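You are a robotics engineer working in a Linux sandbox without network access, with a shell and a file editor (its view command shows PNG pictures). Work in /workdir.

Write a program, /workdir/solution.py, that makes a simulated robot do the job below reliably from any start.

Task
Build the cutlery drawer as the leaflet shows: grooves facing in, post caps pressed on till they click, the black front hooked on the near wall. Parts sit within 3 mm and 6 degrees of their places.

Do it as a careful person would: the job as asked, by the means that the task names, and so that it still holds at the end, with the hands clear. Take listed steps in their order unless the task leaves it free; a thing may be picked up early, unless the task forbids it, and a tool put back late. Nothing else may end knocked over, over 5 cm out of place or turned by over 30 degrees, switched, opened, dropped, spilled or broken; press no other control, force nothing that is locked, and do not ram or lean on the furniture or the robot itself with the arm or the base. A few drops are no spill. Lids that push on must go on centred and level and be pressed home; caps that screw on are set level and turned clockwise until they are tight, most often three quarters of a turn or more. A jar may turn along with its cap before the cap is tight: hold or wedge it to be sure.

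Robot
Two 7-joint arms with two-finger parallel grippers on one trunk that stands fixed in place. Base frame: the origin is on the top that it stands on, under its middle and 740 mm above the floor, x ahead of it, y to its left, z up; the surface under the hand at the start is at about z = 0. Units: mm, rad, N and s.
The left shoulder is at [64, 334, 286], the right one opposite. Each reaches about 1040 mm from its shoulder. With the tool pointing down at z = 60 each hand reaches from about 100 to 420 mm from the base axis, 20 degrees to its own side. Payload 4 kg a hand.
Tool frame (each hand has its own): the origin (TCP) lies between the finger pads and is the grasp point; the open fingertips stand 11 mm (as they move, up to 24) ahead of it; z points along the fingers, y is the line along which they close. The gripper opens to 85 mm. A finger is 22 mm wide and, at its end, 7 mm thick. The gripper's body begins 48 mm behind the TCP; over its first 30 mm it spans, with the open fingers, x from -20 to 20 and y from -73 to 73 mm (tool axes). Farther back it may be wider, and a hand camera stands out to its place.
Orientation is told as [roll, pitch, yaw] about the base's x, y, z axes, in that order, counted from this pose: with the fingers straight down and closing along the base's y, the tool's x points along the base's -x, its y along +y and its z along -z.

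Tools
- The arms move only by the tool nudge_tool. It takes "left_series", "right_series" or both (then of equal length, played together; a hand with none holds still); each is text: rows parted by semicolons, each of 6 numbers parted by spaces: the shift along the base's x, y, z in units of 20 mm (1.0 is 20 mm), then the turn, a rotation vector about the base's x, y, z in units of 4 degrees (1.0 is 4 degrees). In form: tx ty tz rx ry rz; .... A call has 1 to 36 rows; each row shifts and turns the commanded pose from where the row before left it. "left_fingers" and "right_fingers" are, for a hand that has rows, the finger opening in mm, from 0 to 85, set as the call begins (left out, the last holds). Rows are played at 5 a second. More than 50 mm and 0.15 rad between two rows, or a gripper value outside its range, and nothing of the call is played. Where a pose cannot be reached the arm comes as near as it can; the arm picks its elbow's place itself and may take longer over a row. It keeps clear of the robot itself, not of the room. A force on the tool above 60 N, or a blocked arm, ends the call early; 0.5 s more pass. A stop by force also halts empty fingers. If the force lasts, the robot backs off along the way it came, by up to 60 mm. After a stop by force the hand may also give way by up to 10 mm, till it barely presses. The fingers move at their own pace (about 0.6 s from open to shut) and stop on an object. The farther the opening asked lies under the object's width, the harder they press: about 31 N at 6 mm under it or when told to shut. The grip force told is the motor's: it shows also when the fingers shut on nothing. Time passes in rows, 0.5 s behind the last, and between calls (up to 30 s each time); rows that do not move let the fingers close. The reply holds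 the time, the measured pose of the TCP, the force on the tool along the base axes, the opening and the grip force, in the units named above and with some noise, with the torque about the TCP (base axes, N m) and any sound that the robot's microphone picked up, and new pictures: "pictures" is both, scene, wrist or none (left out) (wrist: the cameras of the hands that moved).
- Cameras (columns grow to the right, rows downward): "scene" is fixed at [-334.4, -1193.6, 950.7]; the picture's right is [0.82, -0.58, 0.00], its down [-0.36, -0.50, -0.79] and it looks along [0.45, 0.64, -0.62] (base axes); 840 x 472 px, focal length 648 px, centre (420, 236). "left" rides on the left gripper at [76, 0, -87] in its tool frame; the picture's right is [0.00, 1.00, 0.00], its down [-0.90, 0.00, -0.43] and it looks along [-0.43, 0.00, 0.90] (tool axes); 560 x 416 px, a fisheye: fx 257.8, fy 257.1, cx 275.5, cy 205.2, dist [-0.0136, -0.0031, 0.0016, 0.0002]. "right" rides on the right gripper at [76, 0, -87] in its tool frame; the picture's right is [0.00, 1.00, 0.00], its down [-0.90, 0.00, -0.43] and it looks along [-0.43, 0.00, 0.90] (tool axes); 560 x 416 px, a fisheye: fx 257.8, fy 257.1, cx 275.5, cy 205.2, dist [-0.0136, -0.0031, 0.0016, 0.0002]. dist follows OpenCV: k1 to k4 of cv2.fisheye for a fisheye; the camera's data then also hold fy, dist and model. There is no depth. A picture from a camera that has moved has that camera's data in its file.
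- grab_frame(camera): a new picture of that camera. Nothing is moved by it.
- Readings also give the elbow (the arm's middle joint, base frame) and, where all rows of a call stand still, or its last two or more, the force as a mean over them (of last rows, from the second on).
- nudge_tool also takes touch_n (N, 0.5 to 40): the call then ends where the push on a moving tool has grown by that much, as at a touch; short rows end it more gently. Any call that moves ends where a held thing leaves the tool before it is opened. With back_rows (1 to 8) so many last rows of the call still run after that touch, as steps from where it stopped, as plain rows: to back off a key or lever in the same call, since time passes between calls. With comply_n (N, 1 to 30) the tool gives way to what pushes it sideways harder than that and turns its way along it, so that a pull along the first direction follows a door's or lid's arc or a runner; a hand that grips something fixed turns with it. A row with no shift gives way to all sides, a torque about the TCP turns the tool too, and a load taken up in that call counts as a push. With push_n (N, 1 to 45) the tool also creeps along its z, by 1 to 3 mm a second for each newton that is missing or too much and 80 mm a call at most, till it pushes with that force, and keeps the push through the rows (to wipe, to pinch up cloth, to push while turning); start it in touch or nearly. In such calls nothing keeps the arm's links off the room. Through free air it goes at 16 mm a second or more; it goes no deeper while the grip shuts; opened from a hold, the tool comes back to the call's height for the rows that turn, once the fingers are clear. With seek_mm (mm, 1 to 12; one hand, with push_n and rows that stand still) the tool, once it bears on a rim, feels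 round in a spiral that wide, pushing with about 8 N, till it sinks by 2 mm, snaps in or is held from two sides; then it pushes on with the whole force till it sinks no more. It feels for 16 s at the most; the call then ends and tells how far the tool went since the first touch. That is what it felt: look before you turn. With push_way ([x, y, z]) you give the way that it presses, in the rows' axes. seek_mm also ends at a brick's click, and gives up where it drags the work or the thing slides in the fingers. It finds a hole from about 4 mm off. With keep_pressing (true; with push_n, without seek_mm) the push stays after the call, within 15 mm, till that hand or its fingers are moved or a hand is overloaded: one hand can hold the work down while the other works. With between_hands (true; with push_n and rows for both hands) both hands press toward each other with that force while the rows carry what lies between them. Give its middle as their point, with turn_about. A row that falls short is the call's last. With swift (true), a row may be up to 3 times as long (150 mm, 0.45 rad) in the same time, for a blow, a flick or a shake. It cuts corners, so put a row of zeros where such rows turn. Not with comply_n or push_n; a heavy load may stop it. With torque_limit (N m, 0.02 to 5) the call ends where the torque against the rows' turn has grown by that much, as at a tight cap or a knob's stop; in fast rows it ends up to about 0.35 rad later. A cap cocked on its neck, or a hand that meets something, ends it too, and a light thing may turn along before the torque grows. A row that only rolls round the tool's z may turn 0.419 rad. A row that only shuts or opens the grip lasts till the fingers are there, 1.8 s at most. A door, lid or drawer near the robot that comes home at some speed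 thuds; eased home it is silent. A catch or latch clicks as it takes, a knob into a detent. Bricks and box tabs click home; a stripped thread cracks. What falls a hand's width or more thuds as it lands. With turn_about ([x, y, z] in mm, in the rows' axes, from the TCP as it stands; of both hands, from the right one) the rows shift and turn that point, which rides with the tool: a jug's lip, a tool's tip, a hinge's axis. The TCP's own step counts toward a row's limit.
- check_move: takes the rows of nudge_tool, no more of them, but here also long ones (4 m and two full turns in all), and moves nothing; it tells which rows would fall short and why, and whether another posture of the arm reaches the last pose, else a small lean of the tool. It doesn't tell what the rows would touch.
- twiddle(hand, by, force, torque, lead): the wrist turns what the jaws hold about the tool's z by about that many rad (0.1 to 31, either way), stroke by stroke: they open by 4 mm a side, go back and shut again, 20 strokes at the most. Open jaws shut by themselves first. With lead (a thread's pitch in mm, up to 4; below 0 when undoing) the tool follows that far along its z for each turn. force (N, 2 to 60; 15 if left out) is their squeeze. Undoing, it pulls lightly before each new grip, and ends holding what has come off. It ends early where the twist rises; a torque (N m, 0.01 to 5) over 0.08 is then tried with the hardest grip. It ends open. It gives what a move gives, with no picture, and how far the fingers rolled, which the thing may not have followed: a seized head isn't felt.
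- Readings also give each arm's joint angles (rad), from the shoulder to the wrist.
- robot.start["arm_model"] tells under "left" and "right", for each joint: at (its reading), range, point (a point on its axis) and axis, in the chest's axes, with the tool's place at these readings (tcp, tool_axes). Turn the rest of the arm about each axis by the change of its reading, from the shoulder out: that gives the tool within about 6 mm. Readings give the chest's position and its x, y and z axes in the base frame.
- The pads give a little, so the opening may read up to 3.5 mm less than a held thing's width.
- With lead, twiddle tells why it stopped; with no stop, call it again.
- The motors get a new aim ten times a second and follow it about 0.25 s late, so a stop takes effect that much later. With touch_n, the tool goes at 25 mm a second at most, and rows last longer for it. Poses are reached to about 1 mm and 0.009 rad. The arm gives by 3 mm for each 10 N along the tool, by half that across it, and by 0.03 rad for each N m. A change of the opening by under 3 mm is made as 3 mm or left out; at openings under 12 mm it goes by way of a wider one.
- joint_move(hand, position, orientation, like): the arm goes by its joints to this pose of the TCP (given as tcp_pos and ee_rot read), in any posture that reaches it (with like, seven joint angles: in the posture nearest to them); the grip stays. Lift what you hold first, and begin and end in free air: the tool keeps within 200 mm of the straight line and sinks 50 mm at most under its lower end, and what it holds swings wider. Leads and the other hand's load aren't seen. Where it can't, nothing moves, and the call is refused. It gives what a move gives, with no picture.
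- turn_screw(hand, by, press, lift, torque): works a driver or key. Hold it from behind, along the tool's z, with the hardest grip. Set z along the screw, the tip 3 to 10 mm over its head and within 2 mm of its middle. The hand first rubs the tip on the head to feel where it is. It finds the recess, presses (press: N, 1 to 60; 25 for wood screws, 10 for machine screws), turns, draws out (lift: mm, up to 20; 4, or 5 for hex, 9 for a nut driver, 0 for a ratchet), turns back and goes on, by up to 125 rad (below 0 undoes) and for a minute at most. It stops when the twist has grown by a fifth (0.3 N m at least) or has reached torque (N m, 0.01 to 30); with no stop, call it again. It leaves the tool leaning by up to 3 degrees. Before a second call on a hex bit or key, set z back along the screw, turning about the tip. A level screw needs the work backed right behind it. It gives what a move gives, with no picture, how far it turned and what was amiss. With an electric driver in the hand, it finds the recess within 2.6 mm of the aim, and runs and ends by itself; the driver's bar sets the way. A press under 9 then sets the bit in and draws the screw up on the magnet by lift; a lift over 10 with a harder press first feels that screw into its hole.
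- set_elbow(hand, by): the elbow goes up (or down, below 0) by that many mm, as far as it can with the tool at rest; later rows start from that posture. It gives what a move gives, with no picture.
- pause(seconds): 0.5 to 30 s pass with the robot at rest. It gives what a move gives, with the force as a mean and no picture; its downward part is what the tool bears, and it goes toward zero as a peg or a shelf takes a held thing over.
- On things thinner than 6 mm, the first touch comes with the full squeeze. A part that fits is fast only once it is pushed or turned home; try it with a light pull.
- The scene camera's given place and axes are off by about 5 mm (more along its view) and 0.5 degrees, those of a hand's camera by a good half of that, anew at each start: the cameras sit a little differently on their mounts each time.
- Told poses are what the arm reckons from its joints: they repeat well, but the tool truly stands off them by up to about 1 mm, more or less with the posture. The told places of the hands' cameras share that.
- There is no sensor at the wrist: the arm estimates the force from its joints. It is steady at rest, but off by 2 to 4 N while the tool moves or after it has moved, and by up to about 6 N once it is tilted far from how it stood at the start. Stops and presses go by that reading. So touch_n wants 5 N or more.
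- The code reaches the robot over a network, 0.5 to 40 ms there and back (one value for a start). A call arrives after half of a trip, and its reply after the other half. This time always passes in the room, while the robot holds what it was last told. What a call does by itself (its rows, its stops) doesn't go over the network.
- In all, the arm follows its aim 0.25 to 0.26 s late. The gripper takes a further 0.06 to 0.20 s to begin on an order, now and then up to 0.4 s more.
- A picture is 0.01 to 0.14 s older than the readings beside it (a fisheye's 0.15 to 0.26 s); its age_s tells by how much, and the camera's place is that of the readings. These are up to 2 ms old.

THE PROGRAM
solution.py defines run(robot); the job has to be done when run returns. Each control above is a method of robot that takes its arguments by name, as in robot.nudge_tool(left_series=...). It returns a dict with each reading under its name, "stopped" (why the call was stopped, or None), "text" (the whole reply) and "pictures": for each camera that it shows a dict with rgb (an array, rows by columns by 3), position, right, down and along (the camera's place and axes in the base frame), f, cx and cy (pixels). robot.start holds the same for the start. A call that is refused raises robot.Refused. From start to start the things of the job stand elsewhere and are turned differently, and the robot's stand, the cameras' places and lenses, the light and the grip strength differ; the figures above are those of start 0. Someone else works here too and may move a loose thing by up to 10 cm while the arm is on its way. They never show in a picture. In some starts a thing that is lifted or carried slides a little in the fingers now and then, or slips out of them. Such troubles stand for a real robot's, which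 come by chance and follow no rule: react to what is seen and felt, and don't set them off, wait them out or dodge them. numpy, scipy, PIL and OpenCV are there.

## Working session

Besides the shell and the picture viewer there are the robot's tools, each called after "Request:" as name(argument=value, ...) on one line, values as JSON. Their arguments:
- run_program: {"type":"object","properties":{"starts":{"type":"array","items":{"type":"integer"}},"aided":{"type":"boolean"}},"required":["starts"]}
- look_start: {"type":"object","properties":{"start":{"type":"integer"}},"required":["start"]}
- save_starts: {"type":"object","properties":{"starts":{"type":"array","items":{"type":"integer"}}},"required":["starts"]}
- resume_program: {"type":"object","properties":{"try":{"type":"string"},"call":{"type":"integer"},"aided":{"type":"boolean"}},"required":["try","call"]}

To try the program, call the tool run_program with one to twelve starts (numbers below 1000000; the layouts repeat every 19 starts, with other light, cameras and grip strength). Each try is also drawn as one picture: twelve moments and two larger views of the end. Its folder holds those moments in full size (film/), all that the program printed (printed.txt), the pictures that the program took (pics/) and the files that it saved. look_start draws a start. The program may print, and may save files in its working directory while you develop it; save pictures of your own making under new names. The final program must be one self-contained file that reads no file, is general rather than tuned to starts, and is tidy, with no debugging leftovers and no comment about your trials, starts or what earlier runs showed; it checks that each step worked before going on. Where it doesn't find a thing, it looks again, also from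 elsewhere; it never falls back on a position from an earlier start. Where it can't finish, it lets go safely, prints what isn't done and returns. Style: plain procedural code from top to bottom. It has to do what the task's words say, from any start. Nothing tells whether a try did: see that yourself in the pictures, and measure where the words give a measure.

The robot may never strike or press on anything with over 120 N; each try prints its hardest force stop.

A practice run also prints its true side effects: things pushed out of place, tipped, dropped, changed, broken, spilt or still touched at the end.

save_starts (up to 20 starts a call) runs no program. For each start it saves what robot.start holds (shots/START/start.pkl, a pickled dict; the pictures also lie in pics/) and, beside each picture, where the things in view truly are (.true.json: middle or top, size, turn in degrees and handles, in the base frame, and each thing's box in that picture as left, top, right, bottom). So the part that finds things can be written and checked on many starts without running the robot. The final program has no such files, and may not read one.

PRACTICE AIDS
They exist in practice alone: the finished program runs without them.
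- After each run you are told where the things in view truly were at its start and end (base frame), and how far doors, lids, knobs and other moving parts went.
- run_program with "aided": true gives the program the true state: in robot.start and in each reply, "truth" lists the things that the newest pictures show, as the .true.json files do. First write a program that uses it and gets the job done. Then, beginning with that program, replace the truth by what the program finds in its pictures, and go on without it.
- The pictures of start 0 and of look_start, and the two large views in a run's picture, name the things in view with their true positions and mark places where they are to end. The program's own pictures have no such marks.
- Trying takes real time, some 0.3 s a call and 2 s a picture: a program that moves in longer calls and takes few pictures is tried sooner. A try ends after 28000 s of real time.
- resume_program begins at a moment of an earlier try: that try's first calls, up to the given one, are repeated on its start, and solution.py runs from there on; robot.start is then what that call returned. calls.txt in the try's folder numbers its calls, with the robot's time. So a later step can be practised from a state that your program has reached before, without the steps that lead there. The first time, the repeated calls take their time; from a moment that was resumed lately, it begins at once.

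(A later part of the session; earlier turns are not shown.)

Request:
run_program(starts=[1,2,4,7,12,15,16,17], aided=true)

```text
start 1: the program ran to its end; ended at 122 s after 92 calls; force stops 0; side effects: none; picture: runs/009_start1/film.png
truly, at the start (base frame, mm): long drawer wall middle [340.0, 495.0, 34.0], turned -90.0 degrees; short drawer wall middle [310.0, -30.0, 34.0], turned 180.0 degrees; drawer bin middle [274.0, -301.0, 28.0], turned 138.0 degrees; long drawer wall middle [395.0, 495.0, 34.0], turned -90.0 degrees; short drawer wall middle [310.0, -74.0, 34.0], turned 180.0 degrees; drawer bin middle [441.0, -242.0, 28.0], turned 180.0 degrees; long divider middle [450.0, 495.0, 25.0], turned -90.0 degrees; cross divider middle [310.0, -118.0, 25.0], turned 0.0 degrees; cross divider middle [310.0, -162.0, 25.0], turned 0.0 degrees; cross divider middle [310.0, -206.0, 25.0], turned 0.0 degrees; hook-on drawer front middle [262.0, 495.0, 44.0], turned -90.0 degrees; post cap middle [219.0, 272.0, 8.0], turned -124.0 degrees; post cap middle [186.0, 219.0, 8.0], turned -121.0 degrees; post cap middle [162.0, 147.0, 8.0], turned 109.0 degrees; post cap middle [223.0, 170.0, 8.0], turned 23.0 degrees; drawer bottom middle [390.0, 170.0, 40.0], turned -90.0 degrees
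truly, at the end (base frame, mm): long drawer wall middle [340.0, 495.0, 34.0], turned -90.0 degrees; short drawer wall middle [310.0, -30.0, 34.0], turned 180.0 degrees; drawer bin middle [274.0, -301.0, 28.0], turned 138.0 degrees; long drawer wall middle [395.0, 495.0, 34.0], turned -90.0 degrees; short drawer wall middle [310.0, -74.0, 34.0], turned 180.0 degrees; drawer bin middle [441.0, -242.0, 28.0], turned 180.0 degrees; long divider middle [450.0, 495.0, 25.0], turned -90.0 degrees; cross divider middle [310.0, -118.0, 25.0], turned 0.0 degrees; cross divider middle [310.0, -162.0, 25.0], turned 0.0 degrees; cross divider middle [310.0, -206.0, 25.0], turned 0.0 degrees; hook-on drawer front middle [262.0, 495.0, 44.0], turned -90.0 degrees; post cap middle [219.0, 272.0, 8.0], turned -124.0 degrees; post cap middle [186.0, 219.0, 8.0], turned -121.0 degrees; post cap middle [162.0, 147.0, 8.0], turned 109.0 degrees; post cap middle [223.0, 170.0, 8.0], turned 23.0 degrees; trim bell middle [250.0, 825.0, 17.0], turned -90.0 degrees

start 2: the program ran to its end; ended at 73 s after 41 calls; force stops 0; side effects: none; picture: runs/009_start2/film.png
truly, at the start (base frame, mm): long drawer wall middle [290.0, 45.0, 34.0], turned -90.0 degrees; short drawer wall middle [260.0, -480.0, 34.0], turned 180.0 degrees; drawer bin middle [282.0, -768.0, 28.0], turned 160.0 degrees; long drawer wall middle [345.0, 45.0, 34.0], turned -90.0 degrees; short drawer wall middle [260.0, -524.0, 34.0], turned 180.0 degrees; drawer bin middle [400.0, -728.0, 28.0], turned -41.0 degrees; long divider middle [400.0, 45.0, 25.0], turned -90.0 degrees; cross divider middle [260.0, -568.0, 25.0], turned 0.0 degrees; cross divider middle [260.0, -612.0, 25.0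], turned 0.0 degrees; cross divider middle [260.0, -656.0, 25.0], turned 0.0 degrees; hook-on drawer front middle [212.0, 45.0, 44.0], turned -90.0 degrees; post cap middle [152.0, -159.0, 8.0], turned -87.0 degrees; post cap middle [164.0, -234.0, 8.0], turned -113.0 degrees; post cap middle [121.0, -265.0, 8.0], turned -90.0 degrees; post cap middle [186.0, -358.0, 8.0], turned -61.0 degrees; drawer leaflet middle [568.0, 23.0, 133.0], turned -91.0 degrees
truly, at the end (base frame, mm): long drawer wall middle [290.0, 45.0, 34.0], turned -90.0 degrees; short drawer wall middle [260.0, -480.0, 34.0], turned 180.0 degrees; drawer bin middle [282.0, -768.0, 28.0], turned 160.0 degrees; long drawer wall middle [345.0, 45.0, 34.0], turned -90.0 degrees; short drawer wall middle [260.0, -524.0, 34.0], turned 180.0 degrees; drawer bin middle [400.0, -728.0, 28.0], turned -41.0 degrees; long divider middle [400.0, 45.0, 25.0], turned -90.0 degrees; cross divider middle [260.0, -568.0, 25.0], turned 0.0 degrees; cross divider middle [260.0, -612.0, 25.0], turned 0.0 degrees; cross divider middle [260.0, -656.0, 25.0], turned 0.0 degrees; hook-on drawer front middle [212.0, 45.0, 44.0], turned -90.0 degrees; post cap middle [152.0, -159.0, 8.0], turned -87.0 degrees; post cap middle [164.0, -234.0, 8.0], turned -113.0 degrees; post cap middle [121.0, -265.0, 8.0], turned -90.0 degrees; post cap middle [186.0, -358.0, 8.0], turned -61.0 degrees; gooseneck spout middle [425.0, 489.0, 95.0], turned 0.0 degrees

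start 4: the program ran to its end; ended at 92 s after 47 calls; force stops 0; side effects: none; picture: runs/009_start4/film.png
truly, at the start (base frame, mm): long drawer wall middle [340.0, 495.0, 34.0], turned -90.0 degrees; short drawer wall middle [310.0, -30.0, 34.0], turned 180.0 degrees; drawer bin middle [442.0, -95.0, 28.0], turned -1.0 degrees; long drawer wall middle [395.0, 495.0, 34.0], turned -90.0 degrees; short drawer wall middle [310.0, -74.0, 34.0], turned 180.0 degrees; drawer bin middle [153.0, -211.0, 28.0], turned -90.0 degrees; long divider middle [450.0, 495.0, 25.0], turned -90.0 degrees; cross divider middle [310.0, -118.0, 25.0], turned 0.0 degrees; cross divider middle [310.0, -162.0, 25.0], turned 0.0 degrees; cross divider middle [310.0, -206.0, 25.0], turned 0.0 degrees; hook-on drawer front middle [262.0, 495.0, 44.0], turned -90.0 degrees; post cap middle [226.0, 284.0, 8.0], turned -103.0 degrees; post cap middle [186.0, 221.0, 8.0], turned -55.0 degrees; post cap middle [260.0, 53.0, 8.0], turned -96.0 degrees; post cap middle [154.0, 131.0, 8.0], turned -96.0 degrees; side sprayer middle [473.0, 800.0, 73.0], turned -90.0 degrees
truly, at the end (base frame, mm): long drawer wall middle [340.0, 495.0, 34.0], turned -90.0 degrees; short drawer wall middle [310.0, -30.0, 34.0], turned 180.0 degrees; drawer bin middle [442.0, -95.0, 28.0], turned -1.0 degrees; long drawer wall middle [395.0, 495.0, 34.0], turned -90.0 degrees; short drawer wall middle [310.0, -74.0, 34.0], turned 180.0 degrees; drawer bin middle [153.0, -211.0, 28.0], turned -90.0 degrees; long divider middle [450.0, 495.0, 25.0], turned -90.0 degrees; cross divider middle [310.0, -118.0, 25.0], turned 0.0 degrees; cross divider middle [310.0, -162.0, 25.0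], turned 0.0 degrees; cross divider middle [310.0, -206.0, 25.0], turned 0.0 degrees; hook-on drawer front middle [262.0, 495.0, 44.0], turned -90.0 degrees; post cap middle [226.0, 284.0, 8.0], turned -103.0 degrees; post cap middle [186.0, 221.0, 8.0], turned -55.0 degrees; post cap middle [260.0, 53.0, 8.0], turned -96.0 degrees; post cap middle [154.0, 131.0, 8.0], turned -96.0 degrees; trim bell middle [250.0, 825.0, 17.0], turned -90.0 degrees

start 7: the program ran to its end; ended at 73 s after 41 calls; force stops 0; side effects: none; picture: runs/009_start7/film.png
truly, at the start (base frame, mm): long drawer wall middle [290.0, 45.0, 34.0], turned -90.0 degrees; short drawer wall middle [260.0, -480.0, 34.0], turned 180.0 degrees; drawer bin middle [416.0, -493.0, 28.0], turned -174.0 degrees; long drawer wall middle [345.0, 45.0, 34.0], turned -90.0 degrees; short drawer wall middle [260.0, -524.0, 34.0], turned 180.0 degrees; drawer bin middle [323.0, -748.0, 28.0], turned -81.0 degrees; long divider middle [400.0, 45.0, 25.0], turned -90.0 degrees; cross divider middle [260.0, -568.0, 25.0], turned 0.0 degrees; cross divider middle [260.0, -612.0, 25.0], turned 0.0 degrees; cross divider middle [260.0, -656.0, 25.0], turned 0.0 degrees; hook-on drawer front middle [212.0, 45.0, 44.0], turned -90.0 degrees; post cap middle [145.0, -170.0, 8.0], turned -56.0 degrees; post cap middle [162.0, -232.0, 8.0], turned -77.0 degrees; post cap middle [108.0, -254.0, 8.0], turned 173.0 degrees; post cap middle [185.0, -336.0, 8.0], turned -95.0 degrees; drawer leaflet middle [576.0, -10.0, 133.0], turned -95.0 degrees
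truly, at the end (base frame, mm): long drawer wall middle [290.0, 45.0, 34.0], turned -90.0 degrees; short drawer wall middle [260.0, -480.0, 34.0], turned 180.0 degrees; drawer bin middle [416.0, -493.0, 28.0], turned -174.0 degrees; long drawer wall middle [345.0, 45.0, 34.0], turned -90.0 degrees; short drawer wall middle [260.0, -524.0, 34.0], turned 180.0 degrees; drawer bin middle [323.0, -748.0, 28.0], turned -81.0 degrees; long divider middle [400.0, 45.0, 25.0], turned -90.0 degrees; cross divider middle [260.0, -568.0, 25.0], turned 0.0 degrees; cross divider middle [260.0, -612.0, 25.0], turned 0.0 degrees; cross divider middle [260.0, -656.0, 25.0], turned 0.0 degrees; hook-on drawer front middle [212.0, 45.0, 44.0], turned -90.0 degrees; post cap middle [145.0, -170.0, 8.0], turned -56.0 degrees; post cap middle [162.0, -232.0, 8.0], turned -77.0 degrees; post cap middle [108.0, -254.0, 8.0], turned 173.0 degrees; post cap middle [185.0, -336.0, 8.0], turned -95.0 degrees; gooseneck spout middle [425.0, 489.0, 95.0], turned 0.0 degrees

start 12: the program ran to its end; ended at 90 s after 47 calls; force stops 0; side effects: none; picture: runs/009_start12/film.png
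truly, at the start (base frame, mm): long drawer wall middle [340.0, 495.0, 34.0], turned -90.0 degrees; short drawer wall middle [310.0, -30.0, 34.0], turned 180.0 degrees; drawer bin middle [464.0, -142.0, 28.0], turned -84.0 degrees; long drawer wall middle [394.0, 460.0, 34.0], turned -90.0 degrees; short drawer wall middle [310.0, -74.0, 34.0], turned 180.0 degrees; drawer bin middle [448.0, -282.0, 28.0], turned -180.0 degrees; long divider middle [450.0, 495.0, 25.0], turned -90.0 degrees; cross divider middle [310.0, -118.0, 25.0], turned 0.0 degrees; cross divider middle [310.0, -162.0, 25.0], turned 0.0 degrees; cross divider middle [310.0, -206.0, 25.0], turned 0.0 degrees; hook-on drawer front middle [262.0, 495.0, 44.0], turned -90.0 degrees; post cap middle [161.0, 238.0, 8.0], turned -84.0 degrees; post cap middle [239.0, 241.0, 8.0], turned 156.0 degrees; post cap middle [189.0, 178.0, 8.0], turned -96.0 degrees; post cap middle [213.0, 37.0, 8.0], turned -101.0 degrees; side sprayer middle [473.0, 800.0, 73.0], turned -90.0 degrees
truly, at the end (base frame, mm): long drawer wall middle [340.0, 495.0, 34.0], turned -90.0 degrees; short drawer wall middle [310.0, -30.0, 34.0], turned 180.0 degrees; drawer bin middle [464.0, -142.0, 28.0], turned -84.0 degrees; long drawer wall middle [394.0, 460.0, 34.0], turned -90.0 degrees; short drawer wall middle [310.0, -74.0, 34.0], turned 180.0 degrees; drawer bin middle [448.0, -282.0, 28.0], turned -180.0 degrees; long divider middle [450.0, 495.0, 25.0], turned -90.0 degrees; cross divider middle [310.0, -118.0, 25.0], turned 0.0 degrees; cross divider middle [310.0, -162.0, 25.0], turned 0.0 degrees; cross divider middle [310.0, -206.0, 25.0], turned 0.0 degrees; hook-on drawer front middle [262.0, 495.0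, 44.0], turned -90.0 degrees; post cap middle [161.0, 238.0, 8.0], turned -84.0 degrees; post cap middle [239.0, 241.0, 8.0], turned 156.0 degrees; post cap middle [189.0, 178.0, 8.0], turned -96.0 degrees; post cap middle [213.0, 37.0, 8.0], turned -101.0 degrees; trim bell middle [250.0, 825.0, 17.0], turned -90.0 degrees

start 15: the program ran to its end; ended at 76 s after 41 calls; force stops 0; side effects: none; picture: runs/009_start15/film.png
truly, at the start (base frame, mm): long drawer wall middle [289.0, 77.0, 34.0], turned -89.0 degrees; short drawer wall middle [260.0, -480.0, 34.0], turned 180.0 degrees; drawer bin middle [399.0, -510.0, 28.0], turned 11.0 degrees; long drawer wall middle [345.0, 45.0, 34.0], turned -90.0 degrees; short drawer wall middle [260.0, -524.0, 34.0], turned 180.0 degrees; drawer bin middle [256.0, -790.0, 28.0], turned 1.0 degrees; long divider middle [400.0, 45.0, 25.0], turned -90.0 degrees; cross divider middle [260.0, -568.0, 25.0], turned 0.0 degrees; cross divider middle [260.0, -612.0, 25.0], turned 0.0 degrees; cross divider middle [260.0, -656.0, 25.0], turned 0.0 degrees; hook-on drawer front middle [212.0, 45.0, 44.0], turned -90.0 degrees; post cap middle [125.0, -190.0, 8.0], turned 103.0 degrees; post cap middle [199.0, -155.0, 8.0], turned 52.0 degrees; post cap middle [189.0, -210.0, 8.0], turned -100.0 degrees; post cap middle [167.0, -315.0, 8.0], turned -95.0 degrees; carton leaflet middle [576.0, -515.0, 133.0], turned 90.0 degrees
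truly, at the end (base frame, mm): long drawer wall middle [289.0, 77.0, 34.0], turned -89.0 degrees; short drawer wall middle [260.0, -480.0, 34.0], turned 180.0 degrees; drawer bin middle [399.0, -510.0, 28.0], turned 11.0 degrees; long drawer wall middle [345.0, 45.0, 34.0], turned -90.0 degrees; short drawer wall middle [260.0, -524.0, 34.0], turned 180.0 degrees; drawer bin middle [256.0, -790.0, 28.0], turned 1.0 degrees; long divider middle [400.0, 45.0, 25.0], turned -90.0 degrees; cross divider middle [260.0, -568.0, 25.0], turned 0.0 degrees; cross divider middle [260.0, -612.0, 25.0], turned 0.0 degrees; cross divider middle [260.0, -656.0, 25.0], turned 0.0 degrees; hook-on drawer front middle [212.0, 45.0, 44.0], turned -90.0 degrees; post cap middle [125.0, -190.0, 8.0], turned 103.0 degrees; post cap middle [199.0, -155.0, 8.0], turned 52.0 degrees; post cap middle [189.0, -210.0, 8.0], turned -100.0 degrees; post cap middle [167.0, -315.0, 8.0], turned -95.0 degrees; gooseneck spout middle [425.0, 489.0, 95.0], turned 0.0 degrees

start 16: the program ran to its end; ended at 90 s after 47 calls; force stops 0; side effects: none; picture: runs/009_start16/film.png
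truly, at the start (base frame, mm): long drawer wall middle [340.0, 495.0, 34.0], turned -90.0 degrees; short drawer wall middle [310.0, -30.0, 34.0], turned 180.0 degrees; drawer bin middle [465.0, -97.0, 28.0], turned 104.0 degrees; long drawer wall middle [505.0, 517.0, 30.0], turned -89.0 degrees; short drawer wall middle [310.0, -74.0, 34.0], turned 180.0 degrees; drawer bin middle [448.0, -201.0, 28.0], turned 11.0 degrees; long divider middle [450.0, 495.0, 25.0], turned -90.0 degrees; cross divider middle [310.0, -118.0, 25.0], turned 0.0 degrees; cross divider middle [310.0, -162.0, 25.0], turned 0.0 degrees; cross divider middle [310.0, -206.0, 25.0], turned 0.0 degrees; hook-on drawer front middle [262.0, 495.0, 44.0], turned -90.0 degrees; post cap middle [172.0, 246.0, 8.0], turned 3.0 degrees; post cap middle [167.0, 183.0, 8.0], turned -116.0 degrees; post cap middle [198.0, 130.0, 8.0], turned -112.0 degrees; post cap middle [257.0, 29.0, 8.0], turned 84.0 degrees; drawer leaflet middle [647.0, 396.0, 133.0], turned -89.0 degrees
truly, at the end (base frame, mm): long drawer wall middle [340.0, 495.0, 34.0], turned -90.0 degrees; short drawer wall middle [310.0, -30.0, 34.0], turned 180.0 degrees; drawer bin middle [465.0, -97.0, 28.0], turned 104.0 degrees; long drawer wall middle [505.0, 517.0, 30.0], turned -89.0 degrees; short drawer wall middle [310.0, -74.0, 34.0], turned 180.0 degrees; drawer bin middle [448.0, -201.0, 28.0], turned 11.0 degrees; long divider middle [450.0, 495.0, 25.0], turned -90.0 degrees; cross divider middle [310.0, -118.0, 25.0], turned 0.0 degrees; cross divider middle [310.0, -162.0, 25.0], turned 0.0 degrees; cross divider middle [310.0, -206.0, 25.0], turned 0.0 degrees; hook-on drawer front middle [262.0, 495.0, 44.0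], turned -90.0 degrees; post cap middle [172.0, 246.0, 8.0], turned 3.0 degrees; post cap middle [167.0, 183.0, 8.0], turned -116.0 degrees; post cap middle [198.0, 130.0, 8.0], turned -112.0 degrees; post cap middle [257.0, 29.0, 8.0], turned 84.0 degrees; side sprayer middle [473.0, 800.0, 73.0], turned -90.0 degrees

start 17: the program ran to its end; ended at 90 s after 47 calls; force stops 0; side effects: none; picture: runs/009_start17/film.png
truly, at the start (base frame, mm): long drawer wall middle [340.0, 495.0, 34.0], turned -90.0 degrees; short drawer wall middle [310.0, -30.0, 34.0], turned 180.0 degrees; drawer bin middle [122.0, 74.0, 28.0], turned -18.0 degrees; long drawer wall middle [395.0, 495.0, 34.0], turned -90.0 degrees; short drawer wall middle [310.0, -74.0, 34.0], turned 180.0 degrees; drawer bin middle [452.0, -292.0, 28.0], turned -74.0 degrees; long divider middle [450.0, 495.0, 25.0], turned -90.0 degrees; cross divider middle [310.0, -118.0, 25.0], turned 0.0 degrees; cross divider middle [310.0, -162.0, 25.0], turned 0.0 degrees; cross divider middle [310.0, -206.0, 25.0], turned 0.0 degrees; hook-on drawer front middle [262.0, 495.0, 44.0], turned -90.0 degrees; post cap middle [223.0, 282.0, 8.0], turned 40.0 degrees; post cap middle [215.0, 230.0, 8.0], turned -7.0 degrees; post cap middle [256.0, 138.0, 8.0], turned -107.0 degrees; post cap middle [216.0, 84.0, 8.0], turned -68.0 degrees; side sprayer middle [473.0, 800.0, 73.0], turned -90.0 degrees
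truly, at the end (base frame, mm): long drawer wall middle [340.0, 495.0, 34.0], turned -90.0 degrees; short drawer wall middle [310.0, -30.0, 34.0], turned 180.0 degrees; drawer bin middle [122.0, 74.0, 28.0], turned -18.0 degrees; long drawer wall middle [395.0, 495.0, 34.0], turned -90.0 degrees; short drawer wall middle [310.0, -74.0, 34.0], turned 180.0 degrees; drawer bin middle [452.0, -292.0, 28.0], turned -74.0 degrees; long divider middle [450.0, 495.0, 25.0], turned -90.0 degrees; cross divider middle [310.0, -118.0, 25.0], turned 0.0 degrees; cross divider middle [310.0, -162.0, 25.0], turned 0.0 degrees; cross divider middle [310.0, -206.0, 25.0], turned 0.0 degrees; hook-on drawer front middle [262.0, 495.0, 44.0], turned -90.0 degrees; post cap middle [223.0, 282.0, 8.0], turned 40.0 degrees; post cap middle [215.0, 230.0, 8.0], turned -7.0 degrees; post cap middle [256.0, 138.0, 8.0], turned -107.0 degrees; post cap middle [216.0, 84.0, 8.0], turned -68.0 degrees; trim bell middle [250.0, 825.0, 17.0], turned -90.0 degrees
```

```bash
cd /workdir; grep -E 'FINE|axis' runs/009_start1/log.txt | cut -c5-48 | uniq -c
```

```text
      1  0
      1  [326.2, -309.0, 229.9] [-0.005, 0.0, 3.142]
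      2  [326.2, -309.1, 229.9] [-0.005, 0.0, 3.142]
      1  [327.4, -309.9, 229.8] [-0.005, 0.0, 3.142]
      2  [327.3, -309.9, 229.9] [-0.005, 0.0, 3.142]
      2  [328.3, -309.5, 229.8] [-0.005, 0.0, 3.142]
      1  [329.1, -309.2, 229.8] [-0.005, 0.0, 3.142]
      1  1
      2  [329.2, -309.2, 229.8] [-0.005, 0.0, 3.142]
      1  [328.9, -308.1, 229.6] [-0.005, 0.0, 3.14] 
      2  [328.9, -308.2, 229.7] [-0.005, 0.0, 3.142]
      1  [328.5, -307.3, 229.7] [-0.005, 0.0, 3.142]
      1  [328.5, -307.3, 229.8] [-0.005, 0.0, 3.142]
      1  [329.1, -306.4, 229.6] [-0.005, 0.0, 3.142]
      1  [329.0, -306.5, 229.8] [-0.005, 0.0, 3.142]
      1  2
      1  [329.0, -306.5, 229.8] [-0.005, 0.0, 3.142]
      1  [328.7, -305.7, 230.8] [-0.005, 0.0, 3.142]
      1  [328.7, -305.8, 230.7] [-0.005, 0.0, 3.142]
      1  [328.4, -305.6, 231.7] [-0.005, 0.0, 3.142]
      2  [328.5, -305.6, 231.7] [-0.005, 0.0, 3.142]
      1  [328.6, -305.7, 232.6] [-0.005, 0.0, 3.142]
      1  [328.5, -305.7, 232.5] [-0.005, 0.0, 3.142]
      1  [328.7, -305.6, 233.6] [-0.005, 0.0, 3.142]
      1  3
      2  [328.6, -305.6, 233.5] [-0.005, 0.0, 3.142]
      1  [328.7, -305.7, 233.5] [-0.014, -0.003, 3.1
      1  [328.7, -305.7, 233.4] [-0.014, -0.003, 3.1
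      1  [328.8, -306.6, 233.4] [-0.021, 0.002, -3.1
      1  [328.8, -306.6, 233.2] [-0.021, 0.0, -3.142
      1  4
      1  [328.8, -306.6, 233.3] [-0.021, 0.0, -3.142
      1  [329.0, -306.2, 233.4] [-0.026, -0.01, -3.1
      2  [328.8, -306.2, 233.3] [-0.026, -0.01, -3.1
      1  [328.9, -306.2, 233.4] [-0.023, -0.019, -3.
      1  [328.9, -306.2, 233.3] [-0.023, -0.019, -3.
      1  5
      3  [328.9, -306.2, 233.3] [-0.023, -0.019, -3.
      1  [328.9, -306.1, 233.3] [-0.025, -0.019, -3.
      2  [328.9, -306.2, 233.2] [-0.023, -0.019, -3.
```

```bash
cd /workdir && ls -la . src dev runs && cat src/10_shapes.py
```

```text
.:
total 64
drwxr-xr-x  8 agent agent  4096 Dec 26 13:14 .
drwxr-xr-x 22 root  root   4096 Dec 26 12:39 ..
drwxr-xr-x  2 agent agent  4096 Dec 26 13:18 dev
-rw-r--r--  1 agent agent     0 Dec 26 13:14 log.txt
drwxr-xr-x  2 agent agent  4096 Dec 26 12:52 pics
drwxr-xr-x 18 agent agent  4096 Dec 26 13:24 runs
drwxr-xr-x 21 agent agent  4096 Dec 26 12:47 shots
-rw-r--r--  1 agent agent 25978 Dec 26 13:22 solution.py
drwxr-xr-x  2 agent agent  4096 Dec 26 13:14 src
drwxr-xr-x  3 agent agent  4096 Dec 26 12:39 start0
-rw-r--r--  1 agent agent   928 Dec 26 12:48 tab.py

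dev:
total 48
drwxr-xr-x 2 agent agent 4096 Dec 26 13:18 .
drwxr-xr-x 8 agent agent 4096 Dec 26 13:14 ..
-rw-r--r-- 1 agent agent 3115 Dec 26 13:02 cal0.py
-rw-r--r-- 1 agent agent  176 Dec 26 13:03 cal3.npy
-rw-r--r-- 1 agent agent 1468 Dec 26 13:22 rec.py
-rw-r--r-- 1 agent agent 2809 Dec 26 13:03 vw.py
-rw-r--r-- 1 agent agent  878 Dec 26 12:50 x1.py
-rw-r--r-- 1 agent agent  937 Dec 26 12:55 x2.py
-rw-r--r-- 1 agent agent 1129 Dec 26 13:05 x3.py
-rw-r--r-- 1 agent agent 1945 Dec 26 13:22 x4.py
-rw-r--r-- 1 agent agent  577 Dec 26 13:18 x5.py
-rw-r--r-- 1 agent agent 3990 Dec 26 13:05 xlib.py

runs:
total 72
drwxr-xr-x 18 agent agent 4096 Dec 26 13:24 .
drwxr-xr-x  8 agent agent 4096 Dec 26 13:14 ..
drwxr-xr-x  3 agent agent 4096 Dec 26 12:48 002_start1
drwxr-xr-x  4 agent agent 4096 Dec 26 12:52 003_start0
drwxr-xr-x  4 agent agent 4096 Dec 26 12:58 004_start3
drwxr-xr-x  4 agent agent 4096 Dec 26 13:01 005_start3
drwxr-xr-x  4 agent agent 4096 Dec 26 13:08 006_start1
drwxr-xr-x  4 agent agent 4096 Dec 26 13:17 007_start0
drwxr-xr-x  4 agent agent 4096 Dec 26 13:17 007_start5
drwxr-xr-x  4 agent agent 4096 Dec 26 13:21 008_start1
drwxr-xr-x  4 agent agent 4096 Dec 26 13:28 009_start1
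drwxr-xr-x  4 agent agent 4096 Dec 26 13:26 009_start12
drwxr-xr-x  4 agent agent 4096 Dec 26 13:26 009_start15
drwxr-xr-x  4 agent agent 4096 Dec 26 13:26 009_start16
drwxr-xr-x  4 agent agent 4096 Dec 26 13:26 009_start17
drwxr-xr-x  4 agent agent 4096 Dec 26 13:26 009_start2
drwxr-xr-x  4 agent agent 4096 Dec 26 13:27 009_start4
drwxr-xr-x  4 agent agent 4096 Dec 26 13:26 009_start7

src:
total 36
drwxr-xr-x 2 agent agent 4096 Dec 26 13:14 .
drwxr-xr-x 8 agent agent 4096 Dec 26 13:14 ..
-rw-r--r-- 1 agent agent 5870 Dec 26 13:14 10_shapes.py
-rw-r--r-- 1 agent agent 6847 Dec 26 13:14 20_vision.py
-rw-r--r-- 1 agent agent 9848 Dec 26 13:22 40_arms.py
"""Builds the cutlery drawer in the leaflet's order.

Each part is found with the hand cameras, measured again from close by, gripped,
measured in the fingers, eased into its place and then checked there.
Units are mm, rad and N. Poses are 4 x 4 matrices in the robot's base frame.
"""
import itertools
from types import SimpleNamespace

import cv2
import numpy as np
from scipy.ndimage import gaussian_filter1d
from scipy.spatial.transform import Rotation

HANDS = ("left", "right")
DEG = np.pi / 180
cell = SimpleNamespace()  # what is known of the robot and the things, filled in by run()


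class Trouble(Exception):
    """A step did not work out."""


# ---------------------------------------------------------------- poses

def pose(x=0.0, y=0.0, z=0.0, rx=0.0, ry=0.0, rz=0.0):
    """A shift and a rotation vector as a pose."""
    matrix = np.eye(4)
    matrix[:3, :3] = cv2.Rodrigues(np.array([rx, ry, rz], float))[0]
    matrix[:3, 3] = x, y, z
    return matrix


def unpose(matrix):
    return np.r_[matrix[:3, 3], Rotation.from_matrix(matrix[:3, :3]).as_rotvec()]


def between(first, second):
    """The second pose in the axes of the first."""
    return np.linalg.inv(first) @ second


def apply(matrix, points):
    return np.asarray(points, float) @ matrix[:3, :3].T + matrix[:3, 3]


def raised(matrix, by):
    return pose(z=by) @ matrix


def at_height(matrix, z):
    return raised(matrix, z - matrix[2, 3])


def heading(matrix):
    return np.arctan2(matrix[1, 0], matrix[0, 0])


def wrap(angle):
    return (angle + np.pi) % (2 * np.pi) - np.pi


def unit(vectors):
    return vectors / (np.linalg.norm(vectors, axis=-1, keepdims=True) + 1e-12)


DOWN = pose(rx=np.pi)  # fingers down, the camera on the +x side
HALF_TURN = pose(rz=np.pi)


# ---------------------------------------------------------------- shapes
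# A shape is a set of boxes (x0, x1, y0, y1, z0, z1) with points along its edges. A part's
# x runs along it, its grooves or hooks face +y and its origin is the middle of its foot.

def inside(boxes, points, margin=0.0):
    points = points[:, None]
    return ((points > boxes[:, 0::2] - margin) & (points < boxes[:, 1::2] + margin)).all(2).any(1)


def shape(name, colour, size, boxes, spacing=3.0):
    """Each edge point has a tangent and the normals of the two faces that meet there."""
    boxes, axes, rows = np.array(boxes, float), np.eye(3), []
    for box, along in itertools.product(boxes, range(3)):
        a, b = (along + 1) % 3, (along + 2) % 3
        start, end = box[2 * along:2 * along + 2]
        count = max(2, int((end - start) / spacing))
        for side_a, side_b in itertools.product((0, 1), repeat=2):
            corner = axes[a] * box[2 * a + side_a] + axes[b] * box[2 * b + side_b]
            for t in np.linspace(start, end, count + 2)[1:-1]:
                rows.append([corner + axes[along] * t, axes[along],
                             axes[a] * (2 * side_a - 1), axes[b] * (2 * side_b - 1)])
    rows = np.array(rows)
    point, first, second = rows[:, 0], 0.2 * rows[:, 2], 0.2 * rows[:, 3]
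    covered = inside(boxes, point + first - second) | inside(boxes, point - first + second)
    return SimpleNamespace(name=name, colour=colour, size=np.array(size, float), boxes=boxes,
                           edges=rows[~covered], round=False)


def spans(length, cuts):
    """The stretches of a board that its 7 mm cuts leave."""
    ends = [-length / 2] + [c + side for c in cuts for side in (-3.5, 3.5)] + [length / 2]
    return list(zip(ends[0::2], ends[1::2]))


def wall_shape(name, length, grooves):
    boxes = [(-length / 2, length / 2, -5, 1, 0, 60)]
    boxes += [(a, b, 1, 5, 0, 60) for a, b in spans(length, grooves)]
    wall = shape(name, "pale", (length, 10, 60), boxes)
    wall.cuts = grooves
    return wall


def divider_shape(name, length, notches, whole, notched):
    boxes = [(-length / 2, length / 2, -3, 3, *whole)]
    boxes += [(a, b, -3, 3, *notched) for a, b in spans(length, notches)]
    return shape(name, "brown", (length, 6, 42), boxes)


def cap_shape():
    cap = shape("post cap", "black", (24, 24, 15), [(-8.4, 8.4, -8.4, 8.4, 0, 15)])
    angles = np.arange(36) * 10 * DEG
    out = np.c_[np.cos(angles), np.sin(angles), 0 * angles]
    cap.edges = np.array([[12 * o + (0, 0, z), (-o[1], o[0], 0), o, (0, 0, up)]
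                          for o in out for z, up in ((0, -1), (15, 1))])
    cap.round = True
    return cap


def bottom_shape():
    boxes = [(-102, 102, -142, 142, 4, FLOOR)]
    post = [(-6, 12, -6, 12), (-12, -5.8, -12, -5.8), (5.8, 12, -12, -6), (-12, -6, 5.8, 12)]
    for (x, y), (x0, x1, y0, y1) in itertools.product(POSTS, post):
        boxes.append((*sorted(x + np.sign(x) * np.array([x0, x1])),
                      *sorted(y + np.sign(y) * np.array([y0, y1])), FLOOR, RIM))
    bottom = shape("drawer bottom", "white", (204, 284, FLOOR), boxes, 4.0)
    bottom.edges = bottom.edges[bottom.edges[:, 0, 2] >= FLOOR]
    return bottom


FLOOR, RIM = 12.0, 72.0  # heights of the drawer's floor and of its posts and walls
GROOVES = (-64, 0, 64)
POSTS = [(90, 130), (90, -130), (-90, 130), (-90, -130)]
BOTTOM = bottom_shape()
LONG_WALL = wall_shape("long wall", 245, GROOVES)
SHORT_WALL = wall_shape("short wall", 165, (0,))
LONG_DIVIDER = divider_shape("long divider", 257, GROOVES, (0, 21), (21, 42))
CROSS_DIVIDER = divider_shape("cross divider", 177, (0,), (21, 42), (0, 21))
BIN = shape("bin", "teal", (79, 55, 56), [
    (-39.5, 39.5, -27.5, -25.5, 0, 56), (-39.5, 39.5, 25.5, 27.5, 0, 56),
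    (-39.5, -37.5, -25.5, 25.5, 0, 56), (37.5, 39.5, -25.5, 25.5, 0, 56),
    (-37.5, 37.5, -25.5, 25.5, 0, 2)])
CAP = cap_shape()
FRONT = shape("front", "black", (284, 14, 80), [
    (-142, 142, -7, 7, 0, 80),
    (-116, -92, 7, 29, 65, 68), (-116, -92, 26, 29, 51, 65),
    (92, 116, 7, 29, 65, 68), (92, 116, 26, 29, 51, 65)])
```

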